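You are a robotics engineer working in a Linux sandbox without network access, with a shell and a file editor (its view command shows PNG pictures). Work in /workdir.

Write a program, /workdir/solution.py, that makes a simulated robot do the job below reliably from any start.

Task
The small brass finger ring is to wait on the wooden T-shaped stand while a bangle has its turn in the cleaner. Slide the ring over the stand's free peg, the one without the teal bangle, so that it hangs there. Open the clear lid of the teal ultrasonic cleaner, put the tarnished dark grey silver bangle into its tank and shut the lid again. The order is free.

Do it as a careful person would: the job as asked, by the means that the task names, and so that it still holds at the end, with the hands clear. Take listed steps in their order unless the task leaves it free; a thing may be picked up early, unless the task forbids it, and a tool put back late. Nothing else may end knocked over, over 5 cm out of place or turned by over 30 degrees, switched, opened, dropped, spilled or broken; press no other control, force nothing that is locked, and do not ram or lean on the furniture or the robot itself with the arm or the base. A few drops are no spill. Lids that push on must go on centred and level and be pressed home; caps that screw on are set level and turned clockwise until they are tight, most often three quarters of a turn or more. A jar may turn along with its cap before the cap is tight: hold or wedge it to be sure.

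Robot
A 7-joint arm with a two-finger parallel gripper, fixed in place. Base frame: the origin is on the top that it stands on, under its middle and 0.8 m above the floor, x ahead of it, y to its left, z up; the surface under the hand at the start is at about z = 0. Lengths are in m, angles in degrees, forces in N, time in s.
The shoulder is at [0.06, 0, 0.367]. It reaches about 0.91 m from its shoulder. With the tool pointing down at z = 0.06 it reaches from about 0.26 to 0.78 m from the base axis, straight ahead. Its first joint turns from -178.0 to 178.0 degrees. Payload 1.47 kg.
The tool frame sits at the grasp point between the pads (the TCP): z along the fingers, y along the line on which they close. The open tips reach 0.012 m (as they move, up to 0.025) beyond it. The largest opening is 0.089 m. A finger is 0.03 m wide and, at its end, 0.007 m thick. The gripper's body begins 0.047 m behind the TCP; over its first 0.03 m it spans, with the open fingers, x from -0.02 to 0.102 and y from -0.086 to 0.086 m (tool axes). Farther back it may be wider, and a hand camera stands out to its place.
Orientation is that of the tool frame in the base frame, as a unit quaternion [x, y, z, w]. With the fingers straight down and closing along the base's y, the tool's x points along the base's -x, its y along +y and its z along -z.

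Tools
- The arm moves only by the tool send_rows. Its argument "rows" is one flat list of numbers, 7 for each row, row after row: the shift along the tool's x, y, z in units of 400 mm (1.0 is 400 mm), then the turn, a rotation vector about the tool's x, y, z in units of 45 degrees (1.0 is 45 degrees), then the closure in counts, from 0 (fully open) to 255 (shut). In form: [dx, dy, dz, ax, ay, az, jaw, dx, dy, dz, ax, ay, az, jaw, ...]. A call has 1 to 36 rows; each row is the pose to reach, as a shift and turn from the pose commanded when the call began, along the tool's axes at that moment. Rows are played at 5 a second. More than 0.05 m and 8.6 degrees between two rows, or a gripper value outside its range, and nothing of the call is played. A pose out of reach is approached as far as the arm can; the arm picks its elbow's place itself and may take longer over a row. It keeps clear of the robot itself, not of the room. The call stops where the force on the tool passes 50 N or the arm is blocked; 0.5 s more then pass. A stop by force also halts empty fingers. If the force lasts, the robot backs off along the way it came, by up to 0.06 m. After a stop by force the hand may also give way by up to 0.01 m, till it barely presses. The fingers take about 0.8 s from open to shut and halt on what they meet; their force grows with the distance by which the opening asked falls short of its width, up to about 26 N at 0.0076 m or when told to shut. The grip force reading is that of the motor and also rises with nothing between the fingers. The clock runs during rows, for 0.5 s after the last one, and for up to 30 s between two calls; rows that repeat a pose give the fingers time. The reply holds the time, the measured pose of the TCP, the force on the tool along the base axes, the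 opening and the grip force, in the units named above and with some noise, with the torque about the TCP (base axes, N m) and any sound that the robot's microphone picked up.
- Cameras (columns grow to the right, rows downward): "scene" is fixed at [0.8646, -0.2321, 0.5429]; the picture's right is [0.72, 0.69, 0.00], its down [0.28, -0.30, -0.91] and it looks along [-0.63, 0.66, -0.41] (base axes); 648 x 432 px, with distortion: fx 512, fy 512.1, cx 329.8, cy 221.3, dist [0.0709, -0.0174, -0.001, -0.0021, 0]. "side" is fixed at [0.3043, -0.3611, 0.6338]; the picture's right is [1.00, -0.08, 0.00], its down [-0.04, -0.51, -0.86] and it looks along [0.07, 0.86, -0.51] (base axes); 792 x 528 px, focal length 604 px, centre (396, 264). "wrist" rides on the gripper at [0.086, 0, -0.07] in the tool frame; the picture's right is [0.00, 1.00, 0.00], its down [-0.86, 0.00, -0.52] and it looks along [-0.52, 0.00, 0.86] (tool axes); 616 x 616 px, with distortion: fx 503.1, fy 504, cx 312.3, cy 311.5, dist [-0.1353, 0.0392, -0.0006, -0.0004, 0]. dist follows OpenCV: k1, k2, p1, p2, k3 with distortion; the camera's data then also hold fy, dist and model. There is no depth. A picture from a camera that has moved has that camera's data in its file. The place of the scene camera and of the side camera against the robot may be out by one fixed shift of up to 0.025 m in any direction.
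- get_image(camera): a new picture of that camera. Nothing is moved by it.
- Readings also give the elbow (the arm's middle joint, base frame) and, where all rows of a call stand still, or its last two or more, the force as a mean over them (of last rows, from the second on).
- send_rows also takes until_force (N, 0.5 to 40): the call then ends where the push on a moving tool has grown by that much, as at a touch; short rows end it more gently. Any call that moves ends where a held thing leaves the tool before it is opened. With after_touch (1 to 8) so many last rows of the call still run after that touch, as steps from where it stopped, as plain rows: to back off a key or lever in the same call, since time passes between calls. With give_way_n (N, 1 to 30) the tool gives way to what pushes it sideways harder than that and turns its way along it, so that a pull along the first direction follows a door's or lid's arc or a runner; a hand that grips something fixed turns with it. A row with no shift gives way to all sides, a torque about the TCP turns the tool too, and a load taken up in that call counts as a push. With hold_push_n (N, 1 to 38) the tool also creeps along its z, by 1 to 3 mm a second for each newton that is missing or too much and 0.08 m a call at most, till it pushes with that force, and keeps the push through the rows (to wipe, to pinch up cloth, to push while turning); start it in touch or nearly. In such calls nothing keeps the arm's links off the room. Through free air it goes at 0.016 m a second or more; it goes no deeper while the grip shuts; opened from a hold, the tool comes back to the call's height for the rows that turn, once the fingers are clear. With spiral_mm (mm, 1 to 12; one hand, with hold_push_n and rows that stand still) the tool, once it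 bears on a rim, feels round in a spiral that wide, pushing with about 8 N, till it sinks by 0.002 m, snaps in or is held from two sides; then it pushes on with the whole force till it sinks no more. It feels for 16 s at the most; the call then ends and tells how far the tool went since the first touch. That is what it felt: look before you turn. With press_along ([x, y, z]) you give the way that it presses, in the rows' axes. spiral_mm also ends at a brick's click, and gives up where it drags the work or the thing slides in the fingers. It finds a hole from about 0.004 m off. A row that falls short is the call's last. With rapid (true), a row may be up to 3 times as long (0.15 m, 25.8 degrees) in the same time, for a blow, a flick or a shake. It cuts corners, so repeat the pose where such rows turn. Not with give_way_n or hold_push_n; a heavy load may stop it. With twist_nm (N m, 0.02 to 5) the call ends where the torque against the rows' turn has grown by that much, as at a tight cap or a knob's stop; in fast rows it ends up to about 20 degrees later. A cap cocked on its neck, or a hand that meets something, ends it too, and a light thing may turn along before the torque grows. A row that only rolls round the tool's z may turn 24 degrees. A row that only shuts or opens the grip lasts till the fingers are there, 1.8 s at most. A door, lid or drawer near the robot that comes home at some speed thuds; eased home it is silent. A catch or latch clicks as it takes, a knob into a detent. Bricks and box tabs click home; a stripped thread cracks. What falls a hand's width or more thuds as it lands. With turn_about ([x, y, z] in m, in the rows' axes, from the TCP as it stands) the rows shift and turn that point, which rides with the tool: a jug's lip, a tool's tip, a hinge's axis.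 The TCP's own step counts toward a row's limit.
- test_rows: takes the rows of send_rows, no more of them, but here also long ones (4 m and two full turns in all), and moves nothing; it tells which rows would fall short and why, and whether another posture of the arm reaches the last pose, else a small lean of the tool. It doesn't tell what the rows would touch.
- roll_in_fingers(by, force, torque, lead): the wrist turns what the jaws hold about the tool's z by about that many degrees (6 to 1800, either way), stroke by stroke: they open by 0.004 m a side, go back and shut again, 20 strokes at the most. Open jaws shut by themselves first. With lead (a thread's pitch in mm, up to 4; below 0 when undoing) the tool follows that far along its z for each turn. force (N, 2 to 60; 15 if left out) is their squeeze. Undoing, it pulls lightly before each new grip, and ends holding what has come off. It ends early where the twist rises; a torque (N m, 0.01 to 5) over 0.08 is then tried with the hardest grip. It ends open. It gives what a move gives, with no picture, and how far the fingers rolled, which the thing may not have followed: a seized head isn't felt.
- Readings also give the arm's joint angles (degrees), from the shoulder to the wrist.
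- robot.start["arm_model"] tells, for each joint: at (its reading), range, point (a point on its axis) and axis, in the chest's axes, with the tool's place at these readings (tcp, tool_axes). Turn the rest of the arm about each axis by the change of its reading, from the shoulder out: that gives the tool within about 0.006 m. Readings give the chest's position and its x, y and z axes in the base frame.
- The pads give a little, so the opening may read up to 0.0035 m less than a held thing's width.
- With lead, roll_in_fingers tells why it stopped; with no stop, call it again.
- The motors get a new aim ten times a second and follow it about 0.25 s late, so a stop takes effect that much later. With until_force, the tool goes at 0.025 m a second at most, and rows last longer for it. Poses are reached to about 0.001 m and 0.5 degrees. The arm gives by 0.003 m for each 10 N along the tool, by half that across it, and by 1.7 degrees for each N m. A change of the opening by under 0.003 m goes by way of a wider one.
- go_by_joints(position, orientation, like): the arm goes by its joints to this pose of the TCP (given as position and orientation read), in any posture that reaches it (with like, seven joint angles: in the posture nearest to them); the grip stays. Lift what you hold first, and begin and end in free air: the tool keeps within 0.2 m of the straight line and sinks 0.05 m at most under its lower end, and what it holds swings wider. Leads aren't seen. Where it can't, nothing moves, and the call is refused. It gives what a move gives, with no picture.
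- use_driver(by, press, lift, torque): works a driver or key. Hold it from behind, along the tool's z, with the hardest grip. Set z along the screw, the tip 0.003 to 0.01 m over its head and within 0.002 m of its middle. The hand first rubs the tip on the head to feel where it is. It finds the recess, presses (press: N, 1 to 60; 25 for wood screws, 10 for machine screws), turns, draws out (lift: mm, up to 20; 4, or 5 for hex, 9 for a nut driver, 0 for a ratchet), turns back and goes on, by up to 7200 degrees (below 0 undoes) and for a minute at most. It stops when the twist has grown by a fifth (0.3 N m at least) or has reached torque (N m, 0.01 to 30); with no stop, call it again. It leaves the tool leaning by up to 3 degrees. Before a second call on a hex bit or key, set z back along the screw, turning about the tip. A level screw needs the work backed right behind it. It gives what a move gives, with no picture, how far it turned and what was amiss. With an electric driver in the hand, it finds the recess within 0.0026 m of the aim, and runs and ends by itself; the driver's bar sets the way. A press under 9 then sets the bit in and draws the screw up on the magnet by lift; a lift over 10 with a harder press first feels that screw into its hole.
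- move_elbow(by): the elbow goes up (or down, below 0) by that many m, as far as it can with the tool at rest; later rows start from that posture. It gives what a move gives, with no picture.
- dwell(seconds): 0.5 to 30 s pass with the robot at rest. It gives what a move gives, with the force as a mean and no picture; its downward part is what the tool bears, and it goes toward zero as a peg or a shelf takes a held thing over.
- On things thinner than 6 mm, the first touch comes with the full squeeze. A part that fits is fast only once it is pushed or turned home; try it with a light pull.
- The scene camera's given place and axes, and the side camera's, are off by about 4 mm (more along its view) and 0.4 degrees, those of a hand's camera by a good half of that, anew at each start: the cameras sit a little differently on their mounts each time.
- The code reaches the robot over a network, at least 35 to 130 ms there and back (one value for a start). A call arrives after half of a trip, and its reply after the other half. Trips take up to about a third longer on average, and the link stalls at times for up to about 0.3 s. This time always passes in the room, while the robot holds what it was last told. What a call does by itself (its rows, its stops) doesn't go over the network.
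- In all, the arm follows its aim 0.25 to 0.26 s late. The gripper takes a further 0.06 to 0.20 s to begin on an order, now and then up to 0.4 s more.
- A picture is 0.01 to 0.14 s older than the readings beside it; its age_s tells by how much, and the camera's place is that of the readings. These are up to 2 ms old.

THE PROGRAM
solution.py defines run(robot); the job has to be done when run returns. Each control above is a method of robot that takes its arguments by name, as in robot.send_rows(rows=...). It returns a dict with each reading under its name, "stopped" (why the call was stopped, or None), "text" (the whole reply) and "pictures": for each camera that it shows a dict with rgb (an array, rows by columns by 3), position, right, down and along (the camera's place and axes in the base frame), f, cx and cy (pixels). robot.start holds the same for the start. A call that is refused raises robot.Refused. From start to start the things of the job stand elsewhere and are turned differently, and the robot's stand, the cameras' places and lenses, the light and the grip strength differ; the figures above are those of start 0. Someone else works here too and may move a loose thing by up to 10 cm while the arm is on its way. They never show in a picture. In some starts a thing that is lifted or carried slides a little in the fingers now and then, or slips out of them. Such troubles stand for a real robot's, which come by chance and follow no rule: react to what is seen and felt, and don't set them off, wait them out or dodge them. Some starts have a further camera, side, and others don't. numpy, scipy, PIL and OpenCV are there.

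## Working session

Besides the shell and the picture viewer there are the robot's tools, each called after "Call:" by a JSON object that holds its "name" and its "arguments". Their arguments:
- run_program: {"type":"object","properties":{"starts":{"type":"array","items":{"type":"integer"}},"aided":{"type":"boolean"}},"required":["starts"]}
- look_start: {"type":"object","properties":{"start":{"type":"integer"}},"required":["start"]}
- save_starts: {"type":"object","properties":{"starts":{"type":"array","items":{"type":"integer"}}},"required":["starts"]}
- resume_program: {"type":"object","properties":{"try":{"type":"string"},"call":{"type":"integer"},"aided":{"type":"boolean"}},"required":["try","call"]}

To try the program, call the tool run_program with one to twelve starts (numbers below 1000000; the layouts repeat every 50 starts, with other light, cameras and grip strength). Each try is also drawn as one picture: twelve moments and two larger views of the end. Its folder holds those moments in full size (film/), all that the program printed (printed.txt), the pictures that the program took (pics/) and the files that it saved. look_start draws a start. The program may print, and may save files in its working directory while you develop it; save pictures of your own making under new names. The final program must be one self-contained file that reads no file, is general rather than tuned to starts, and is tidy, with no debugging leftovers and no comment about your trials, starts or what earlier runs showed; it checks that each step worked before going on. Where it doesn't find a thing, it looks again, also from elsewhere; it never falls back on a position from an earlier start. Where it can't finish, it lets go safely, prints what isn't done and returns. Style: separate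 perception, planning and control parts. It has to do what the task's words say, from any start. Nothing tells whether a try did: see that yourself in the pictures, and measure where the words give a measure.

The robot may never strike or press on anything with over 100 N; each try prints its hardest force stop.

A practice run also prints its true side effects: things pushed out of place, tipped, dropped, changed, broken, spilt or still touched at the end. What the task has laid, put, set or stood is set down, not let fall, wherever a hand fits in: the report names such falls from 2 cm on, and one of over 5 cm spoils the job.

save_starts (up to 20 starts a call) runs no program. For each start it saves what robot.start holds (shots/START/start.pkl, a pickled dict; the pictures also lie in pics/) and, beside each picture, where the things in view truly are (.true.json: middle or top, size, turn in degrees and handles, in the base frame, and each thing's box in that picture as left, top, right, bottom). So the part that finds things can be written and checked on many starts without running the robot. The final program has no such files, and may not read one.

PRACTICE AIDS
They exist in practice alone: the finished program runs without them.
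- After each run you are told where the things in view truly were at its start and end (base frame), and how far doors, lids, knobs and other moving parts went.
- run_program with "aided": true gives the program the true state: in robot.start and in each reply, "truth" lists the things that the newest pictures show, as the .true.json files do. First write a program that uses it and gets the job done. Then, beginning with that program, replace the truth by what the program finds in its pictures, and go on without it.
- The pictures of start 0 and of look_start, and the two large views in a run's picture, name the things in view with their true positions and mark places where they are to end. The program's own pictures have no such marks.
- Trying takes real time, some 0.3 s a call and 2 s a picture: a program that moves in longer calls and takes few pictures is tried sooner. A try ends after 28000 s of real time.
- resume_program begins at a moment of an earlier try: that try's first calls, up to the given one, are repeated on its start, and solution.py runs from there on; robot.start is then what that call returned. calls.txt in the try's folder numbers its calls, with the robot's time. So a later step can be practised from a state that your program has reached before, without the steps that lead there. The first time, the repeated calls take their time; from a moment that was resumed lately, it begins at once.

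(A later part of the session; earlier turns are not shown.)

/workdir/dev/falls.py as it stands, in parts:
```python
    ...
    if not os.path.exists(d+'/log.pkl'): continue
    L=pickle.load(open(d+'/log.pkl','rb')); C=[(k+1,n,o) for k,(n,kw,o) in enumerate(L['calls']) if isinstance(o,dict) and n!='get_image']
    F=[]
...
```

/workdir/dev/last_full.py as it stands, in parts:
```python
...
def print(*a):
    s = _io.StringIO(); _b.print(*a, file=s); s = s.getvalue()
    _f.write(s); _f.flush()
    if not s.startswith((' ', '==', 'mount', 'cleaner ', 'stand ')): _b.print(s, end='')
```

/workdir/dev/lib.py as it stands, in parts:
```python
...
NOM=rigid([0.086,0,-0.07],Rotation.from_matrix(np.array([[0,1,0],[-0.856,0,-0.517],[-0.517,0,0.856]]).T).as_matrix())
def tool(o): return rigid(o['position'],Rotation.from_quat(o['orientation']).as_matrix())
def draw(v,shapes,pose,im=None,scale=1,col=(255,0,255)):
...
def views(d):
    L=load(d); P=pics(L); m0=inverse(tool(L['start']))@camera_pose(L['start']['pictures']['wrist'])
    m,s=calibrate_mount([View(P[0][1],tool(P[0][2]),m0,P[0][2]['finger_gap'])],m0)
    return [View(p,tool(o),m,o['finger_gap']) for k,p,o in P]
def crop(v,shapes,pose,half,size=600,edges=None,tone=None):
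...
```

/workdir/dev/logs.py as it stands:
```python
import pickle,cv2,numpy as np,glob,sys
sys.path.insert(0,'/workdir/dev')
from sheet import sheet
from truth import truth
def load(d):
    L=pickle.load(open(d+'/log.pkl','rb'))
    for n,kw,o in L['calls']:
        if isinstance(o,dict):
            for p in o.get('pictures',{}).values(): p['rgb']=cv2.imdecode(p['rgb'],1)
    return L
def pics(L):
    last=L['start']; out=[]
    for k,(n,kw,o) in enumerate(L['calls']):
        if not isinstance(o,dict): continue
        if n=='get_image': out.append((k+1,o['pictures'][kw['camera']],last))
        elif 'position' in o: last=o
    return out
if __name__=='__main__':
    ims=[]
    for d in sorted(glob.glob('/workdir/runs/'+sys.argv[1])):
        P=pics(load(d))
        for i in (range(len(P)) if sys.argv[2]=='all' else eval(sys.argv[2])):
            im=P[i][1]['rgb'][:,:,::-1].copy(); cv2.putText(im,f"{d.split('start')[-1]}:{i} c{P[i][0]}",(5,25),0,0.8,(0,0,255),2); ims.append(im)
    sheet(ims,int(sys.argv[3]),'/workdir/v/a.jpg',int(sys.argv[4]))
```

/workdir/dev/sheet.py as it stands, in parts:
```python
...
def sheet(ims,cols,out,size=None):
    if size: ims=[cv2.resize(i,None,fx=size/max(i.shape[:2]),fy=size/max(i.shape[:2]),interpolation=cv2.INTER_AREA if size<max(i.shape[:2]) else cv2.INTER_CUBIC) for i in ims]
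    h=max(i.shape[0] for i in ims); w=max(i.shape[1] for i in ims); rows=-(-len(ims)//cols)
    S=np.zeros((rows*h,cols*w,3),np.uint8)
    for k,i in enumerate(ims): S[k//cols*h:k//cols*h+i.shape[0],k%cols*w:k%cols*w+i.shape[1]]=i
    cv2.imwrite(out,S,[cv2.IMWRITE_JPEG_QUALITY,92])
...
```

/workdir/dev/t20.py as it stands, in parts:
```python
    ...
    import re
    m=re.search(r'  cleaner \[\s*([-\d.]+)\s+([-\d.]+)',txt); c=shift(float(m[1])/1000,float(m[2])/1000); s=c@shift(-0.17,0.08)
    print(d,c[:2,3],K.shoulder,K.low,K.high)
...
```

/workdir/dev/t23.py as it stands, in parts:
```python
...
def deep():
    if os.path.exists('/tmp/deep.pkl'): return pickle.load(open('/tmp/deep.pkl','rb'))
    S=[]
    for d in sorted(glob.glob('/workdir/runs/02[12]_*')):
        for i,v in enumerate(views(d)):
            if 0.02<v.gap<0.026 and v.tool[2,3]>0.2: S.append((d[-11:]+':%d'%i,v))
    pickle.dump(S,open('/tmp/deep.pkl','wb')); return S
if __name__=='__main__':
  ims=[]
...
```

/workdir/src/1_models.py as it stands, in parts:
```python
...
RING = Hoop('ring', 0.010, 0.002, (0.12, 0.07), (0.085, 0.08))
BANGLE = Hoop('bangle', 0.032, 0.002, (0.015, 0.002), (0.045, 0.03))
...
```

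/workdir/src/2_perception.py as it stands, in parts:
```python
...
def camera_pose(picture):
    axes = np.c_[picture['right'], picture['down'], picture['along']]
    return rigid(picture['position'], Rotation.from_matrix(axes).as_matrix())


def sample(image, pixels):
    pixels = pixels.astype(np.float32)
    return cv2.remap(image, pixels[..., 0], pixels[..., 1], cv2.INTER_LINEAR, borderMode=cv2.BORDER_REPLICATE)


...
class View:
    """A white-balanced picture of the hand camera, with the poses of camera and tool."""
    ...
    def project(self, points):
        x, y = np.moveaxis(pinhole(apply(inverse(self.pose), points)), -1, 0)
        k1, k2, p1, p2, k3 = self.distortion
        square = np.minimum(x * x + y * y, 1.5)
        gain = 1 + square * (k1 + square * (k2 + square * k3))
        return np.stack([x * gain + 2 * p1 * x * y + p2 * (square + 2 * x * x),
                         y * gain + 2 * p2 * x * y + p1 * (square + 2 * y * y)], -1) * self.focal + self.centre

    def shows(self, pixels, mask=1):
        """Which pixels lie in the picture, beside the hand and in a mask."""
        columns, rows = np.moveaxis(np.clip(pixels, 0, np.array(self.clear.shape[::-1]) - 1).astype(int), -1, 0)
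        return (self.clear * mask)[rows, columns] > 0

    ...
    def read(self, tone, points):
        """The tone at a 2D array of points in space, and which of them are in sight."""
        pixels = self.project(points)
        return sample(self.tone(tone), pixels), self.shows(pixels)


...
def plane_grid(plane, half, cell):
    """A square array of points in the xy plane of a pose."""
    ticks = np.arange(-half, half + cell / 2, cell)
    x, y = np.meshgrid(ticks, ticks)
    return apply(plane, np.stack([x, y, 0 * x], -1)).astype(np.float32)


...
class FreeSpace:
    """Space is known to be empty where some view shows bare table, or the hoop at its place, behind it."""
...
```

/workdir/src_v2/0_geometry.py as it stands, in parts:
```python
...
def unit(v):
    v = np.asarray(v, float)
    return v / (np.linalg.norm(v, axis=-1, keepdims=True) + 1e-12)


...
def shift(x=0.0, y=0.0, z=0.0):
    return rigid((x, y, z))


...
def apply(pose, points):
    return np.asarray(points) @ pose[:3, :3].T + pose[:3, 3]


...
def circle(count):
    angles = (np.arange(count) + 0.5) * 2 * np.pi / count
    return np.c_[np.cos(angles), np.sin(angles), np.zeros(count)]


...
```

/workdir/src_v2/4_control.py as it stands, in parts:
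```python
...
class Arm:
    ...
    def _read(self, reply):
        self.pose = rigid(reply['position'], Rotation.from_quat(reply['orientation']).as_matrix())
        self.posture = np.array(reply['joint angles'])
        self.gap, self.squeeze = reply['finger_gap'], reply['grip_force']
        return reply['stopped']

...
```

View /workdir/v/a.jpg

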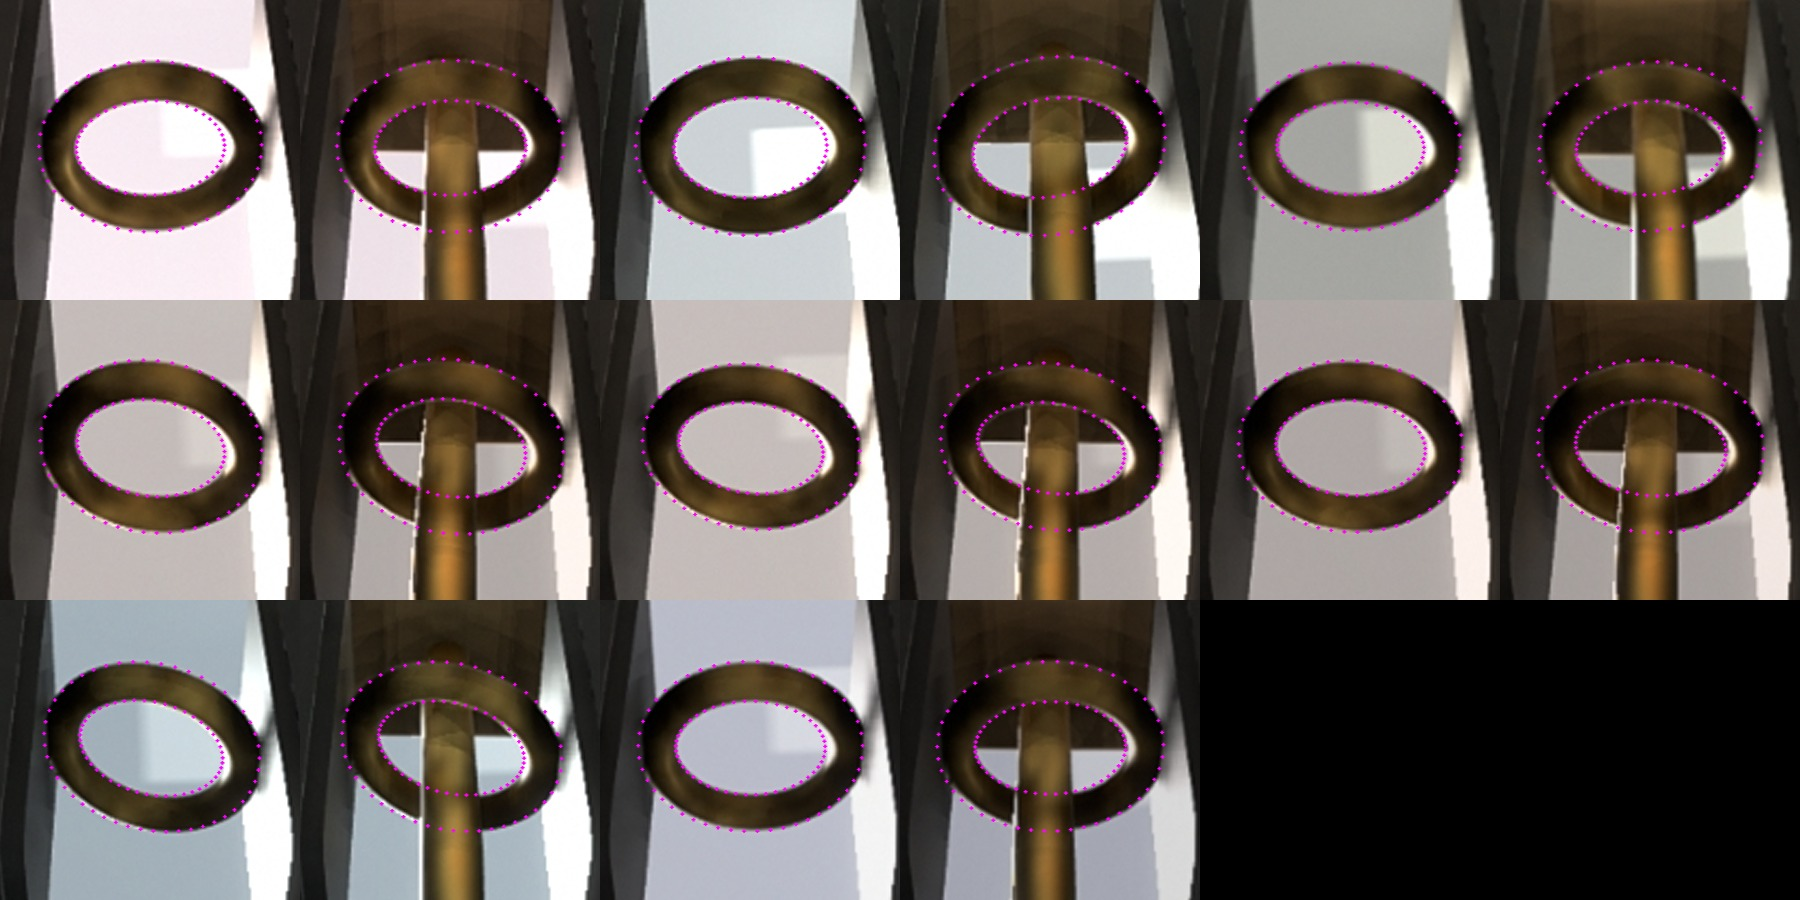

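```bash
cd /workdir && grep -h -B8 "low path False" runs/022_start{15,18,2,4}/dev.txt | grep "bow\|low" | cut -c1-60 | paste - - - - - - - - | sed 's/  */ /g; s/bow //g; s/cost //g; s/room //g'; cat > dev/t24.py <<'E'
import json,glob,collections,numpy as np
T=collections.defaultdict(list)
for f in glob.glob('/workdir/shots/*/pics/*.true.json')+glob.glob('/workdir/shots/*/*.true.json'):
    J=json.load(open(f)); J=J if isinstance(J,list) else J.get('things',J)
    for t in J:
        p=t.get('middle',t.get('top')); s=t.get('size')
        if p is None or s is None: continue
        top=p[2]+(s[2]/2 if 'middle' in t else 0)
        T[t['name']].append((p[0],p[1],top,s[0],s[1]))
for n,v in sorted(T.items()):
    v=np.array(v)
    if v[:,2].max()>0.02: print(n,len(v),'x %.2f..%.2f y %.2f..%.2f top %.3f size %.2f %.2f'%(v[:,0].min(),v[:,0].max(),v[:,1].min(),v[:,1].max(),v[:,2].max(),v[0,3],v[0,4]))
for n in ('grimy brass ring','grimy silver bangle'):
    v=np.array(T[n]); print(n,v.min(0),v.max(0))
E
python dev/t24.py
```

```text
 0 0.24 -0.007	 0.04 3.48 -0.013	 -0.04 3.17 0.004	 0.08 21.24 -0.025	 -0.08 13.17 0.015	 0.13 30.03 -0.036	 -0.13 16.14 0.016	 low path False 2.50
 0 17.99 0.012	 0.04 21.77 0.012	 -0.04 16.68 0.012	 0.08 39.65 0.012	 -0.08 19.32 0.012	 0.13 61.73 0.012	 -0.13 38.76 0.012	 low path False 2.50
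 0 11.69 0.016	 0.04 5.90 0.010	 -0.04 8.45 0.016	 0.08 1.91 0.003	 -0.08 18.10 0.016	 0.13 7.45 -0.003	 -0.13 49.20 0.016	 low path False 2.50
 0 5.69 0.016	 0.04 1.64 0.005	 -0.04 6.69 0.016	 0.08 0.33 -0.001	 -0.08 6.07 0.016	 0.13 0.97 -0.006	 -0.13 26.89 0.016	 low path False 2.50
 0 15.75 0.012	 0.04 13.33 0.012	 -0.04 12.86 0.012	 0.08 22.24 0.012	 -0.08 15.41 0.012	 0.13 42.90 0.012	 -0.13 36.72 0.012	 low path False 2.50
 0 12.63 0.016	 0.04 8.67 0.011	 -0.04 5.64 0.016	 0.08 3.40 0.000	 -0.08 10.21 0.016	 0.13 5.92 -0.002	 -0.13 33.04 0.016	 low path False 2.50
cleaner's tank 93 x 0.49..0.61 y -0.01..0.36 top 0.035 size 0.12 0.08
right peg of the stand 105 x 0.40..0.62 y 0.02..0.43 top 0.215 size 0.01 0.04Traceback (most recent call last):
  File "/workdir/dev/t24.py", line 14, in <module>
    v=np.array(T[n]); print(n,v.min(0),v.max(0))
                              ~~~~~^^^
    return umr_minimum(a, axis, None, out, keepdims, initial, where)
ValueError: zero-size array to reduction operation minimum which has no identity
```

```bash
cd /workdir && f=$(ls shots/*/pics/*.true.json shots/*/*.true.json 2>/dev/null | head -1); python - <<E
import json
J=json.load(open("$f")); print(type(J)); print(json.dumps(J if not isinstance(J,list) else J[:6])[:1500])
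E
```

```text
<class 'dict'>
{"time_s": 0.0, "things": [{"name": "grimy brass ring", "centre": [0.384, 0.232, 0.002], "size": [0.025, 0.025, 0.006], "yaw": 72.0, "tilt": 0, "foot_top_z": [-0.001, 0.005], "box": [316, 360, 331, 371]}, {"name": "right peg of the stand", "top": [0.447, 0.43, 0.215], "size": [0.006, 0.04], "yaw": 0.0}, {"name": "cleaner's lid", "centre": [0.56, 0.358, 0.095], "handles": [[0.56, 0.289, 0.095]], "moves": "turns", "axis": [-1.0, 0.0, 0.0], "pivot": [0.56, 0.424, 0.095], "now": -0.0, "shut_open": [0.0, 100.0], "box": [405, 294, 536, 369]}, {"name": "grimy silver bangle", "centre": [0.461, 0.187, 0.002], "size": [0.069, 0.069, 0.006], "yaw": -96.0, "tilt": 0, "foot_top_z": [-0.001, 0.005], "box": [317, 388, 363, 423]}, {"name": "cleaner's tank", "top": [0.56, 0.36, 0.035], "size": [0.12, 0.076], "yaw": 0.0}, {"name": "enamelled bangle", "centre": [0.343, 0.444, 0.191], "size": [0.066, 0.066, 0.006], "yaw": 0.0, "tilt": 90, "foot_top_z": [0.155, 0.226], "box": [375, 196, 404, 231]}, {"name": "findings dish", "centre": [0.34, 0.16, 0.014], "size": [0.08, 0.078, 0.027], "yaw": 0.0, "tilt": 0, "foot_top_z": [0.0, 0.027], "box": [245, 346, 297, 387]}, {"name": "ear wire", "centre": [0.411, 0.125, 0.001], "size": [0.009, 0.013, 0.002], "yaw": 64.0, "tilt": 5, "foot_top_z": [-0.001, 0.002]}]}
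```

```bash
cd /workdir && cat > dev/t24.py <<'E'
import json,glob,collections,numpy as np
T=collections.defaultdict(list)
for d in sorted(glob.glob('/workdir/shots/*')):
    th={}
    for f in glob.glob(d+'/pics/*.true.json')+glob.glob(d+'/*.true.json'):
        for t in json.load(open(f))['things']: th[t['name'],tuple(t.get('centre',t.get('top')))]=t
    c=[t['top'] for t in th.values() if t['name']=="cleaner's tank"]
    if not c: continue
    c=c[0]
    for t in th.values():
        if 'foot_top_z' in t: T[t['name']].append((t['centre'][0]-c[0],t['centre'][1]-c[1],t['foot_top_z'][1],*t['size'][:2]))
for n,v in sorted(T.items()):
    v=np.array(v)
    if v[:,2].max()>0.02 or 'grimy' in n: print(n,len(v),'x %.2f..%.2f y %.2f..%.2f top %.3f size %.2f %.2f'%(v[:,0].min(),v[:,0].max(),v[:,1].min(),v[:,1].max(),v[:,2].max(),v[0,3],v[0,4]))
E
python dev/t24.py
```

```text
amber resin bead 6 x -0.32..-0.32 y 0.08..0.08 top 0.025 size 0.02 0.02
beaded ball 3 x -0.31..-0.31 y -0.10..-0.10 top 0.027 size 0.02 0.02
crochet bead 3 x -0.34..-0.34 y -0.12..-0.12 top 0.034 size 0.03 0.03
display stand 11 x -0.17..-0.17 y 0.08..0.08 top 0.228 size 0.15 0.09
enamelled bangle 22 x -0.22..-0.22 y 0.08..0.08 top 0.226 size 0.07 0.07
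findings dish 13 x -0.22..-0.22 y -0.20..-0.20 top 0.027 size 0.08 0.08
grimy brass ring 31 x -0.28..0.12 y -0.34..0.42 top 0.005 size 0.03 0.03
grimy silver bangle 31 x -0.20..0.20 y -0.40..0.35 top 0.005 size 0.07 0.07
round-nose pliers 2 x -0.38..-0.38 y 0.11..0.11 top 0.022 size 0.05 0.11
silver thread spool 4 x -0.35..-0.35 y -0.17..-0.17 top 0.025 size 0.03 0.03
ultrasonic cleaner 2 x 0.00..0.00 y -0.02..-0.02 top 0.092 size 0.17 0.16
```

```bash
cd /workdir && cat > dev/t25.py <<'E'
from lib import *
import re
def cases(pat):
    for d in sorted(glob.glob('/workdir/runs/'+pat)):
        L=load(d); P=pics(L); V=views(d)
        C=[(k+1,n,o) for k,(n,kw,o) in enumerate(L['calls']) if isinstance(o,dict) and n!='get_image']
        txt=open(d+'/dev.txt').read(); m=re.search(r'  cleaner \[\s*([-\d.]+)\s+([-\d.]+)',txt); c=shift(float(m[1])/1000,float(m[2])/1000)
        for i,(k,n,o) in enumerate(C):
            if i and o['grip_force']>3 and C[i-1][2]['grip_force']<3 and o['position'][2]<0.05:
                vs=[v for (kk,_,_),v in zip(P,V) if kk<k][1:][-20:]
                yield d[-11:]+':%d'%k,L,c,vs,(RING if o['finger_gap']<0.03 else BANGLE),o
if __name__=='__main__':
    ims=[]
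    for n,L,c,vs,hoop,o in cases('022_start*'):
        place=shift(*o['position'][:2],0.002); sp=FreeSpace(vs,hoop,place)
        grid=plane_grid(c@shift(-0.03,-0.16),0.32,0.002)[::-1]
        mos=np.zeros(grid.shape); best=np.full(grid.shape[:2],-1.)
        for v in vs:
            px=v.project(grid); ok=v.shows(px); q=unit(v.pose[:3,3]-grid)[...,2]*ok
            mos[q>best]=sample(v.rgb,px)[q>best][:,::-1]*ok[q>best][:,None]; best=np.maximum(best,q)
        for z,col in ((0.036,(255,0,0)),(0.07,(0,0,255))):
            g=grid+[0,0,z]; free=np.zeros(g.shape[:2],bool)
            for v,b in zip(sp.views,sp.bare): free|=v.shows(v.project(g),b)
            mos[~free]=0.6*mos[~free]+0.4*np.array(col)
        im=mos.astype(np.uint8).copy(); p=(place[:2,3]-grid[0,0,:2])/0.002; cv2.circle(im,(int(p[0]),int(-p[1])),8,(0,255,0),1)
        cv2.putText(im,n,(5,15),0,0.5,(0,255,255),1); ims.append(im)
    sheet(ims[:20],5,'/workdir/v/a.jpg',380)
E
python dev/t25.py
```

```text
(no output)
```

View /workdir/v/a.jpg

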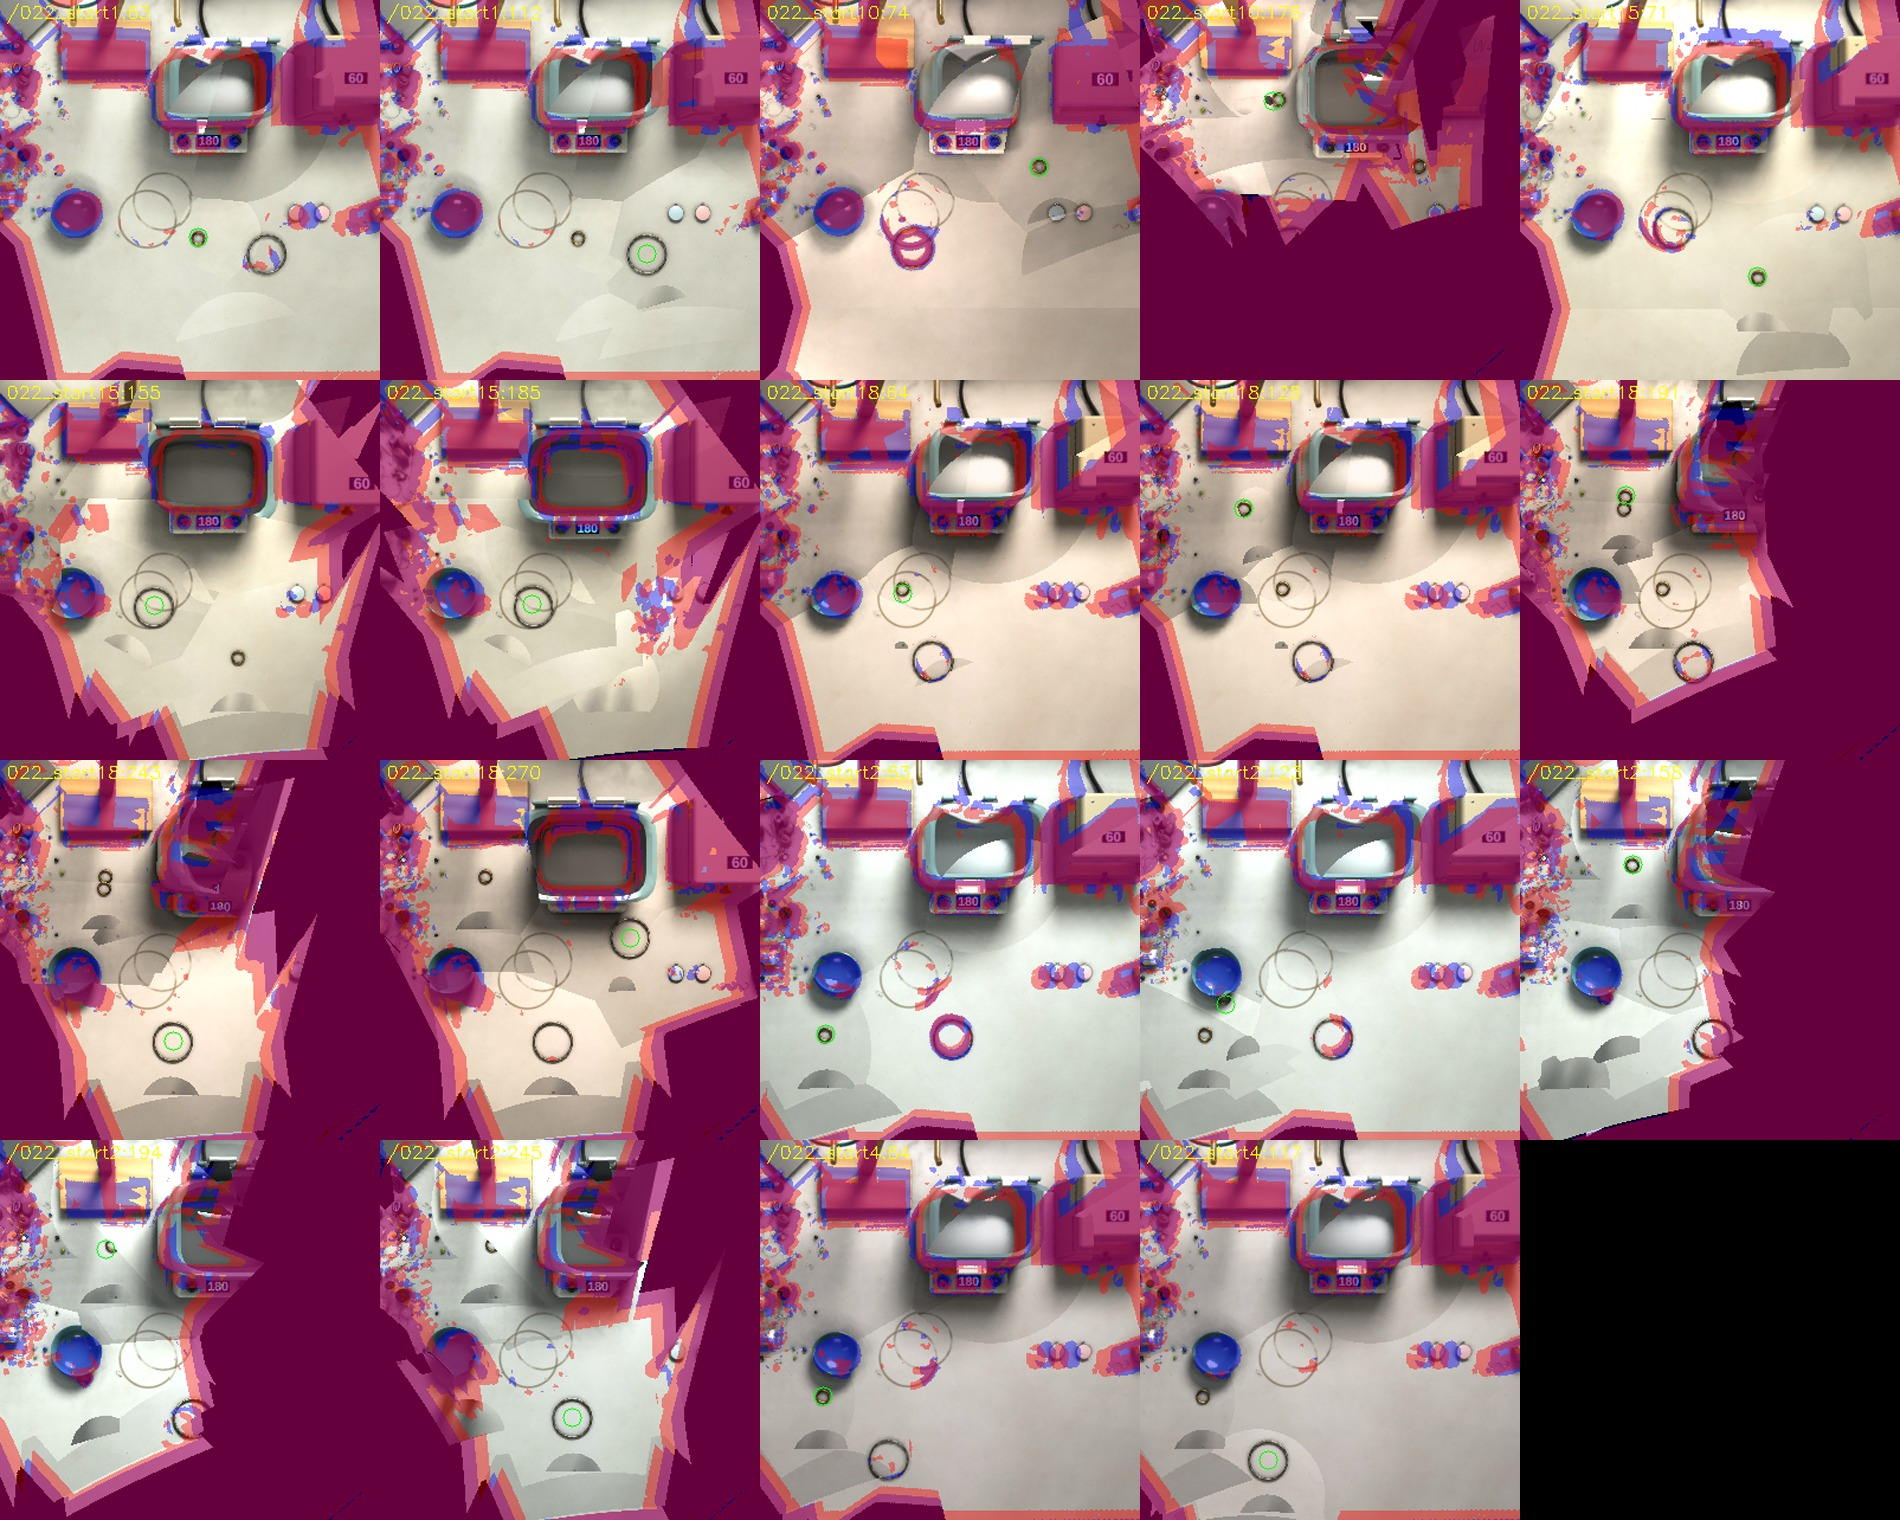

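```bash
cd /workdir && cat > dev/t26.py <<'E'
from lib import *
import pickle
ims=[]
for d in sorted(glob.glob('/workdir/shots/*'))[:40]:
    S=pickle.load(open(d+'/start.pkl','rb'))
    for cam in ('side','scene'):
        p=S['pictures'].get(cam)
        if p is None: continue
        v=View(p,np.eye(4),camera_pose(p),0.088); T=tool(S)
        u=v.project(apply(T,[[0,0,0.01],[0,0,-0.2]]))
        if (u>10).all() and (u[:,0]<p['rgb'].shape[1]-10).all() and (u[:,1]<p['rgb'].shape[0]).all():
            c=T@shift(z=-0.1); h=110; im=crop(v,[],c,h,600); uu=v.project(c[:3,3]); sc=300/h
            for z,r in ((-0.085,0.04),(-0.11,0.04),(-0.135,0.04),(-0.16,0.046),(-0.2,0.046),(-0.24,0.046)):
                for q in (v.project(apply(T,circle(48)*r+[0,0,z]))-uu)*sc+300: cv2.circle(im,tuple(q.astype(int)),1,(255,0,255),-1)
            ims.append(im)
print(len(ims))
if ims: sheet(ims[:6],3,'/workdir/v/a.jpg',600)
E
python dev/t26.py; ls runs/021_start23/film
```

```text
17
00_0s.png
01_19s.png
02_37s.png
03_63s.png
04_80s.png
05_96s.png
06_113s.png
07_133s.png
08_158s.png
09_202s.png
10_240s.png
11_278s.png
```

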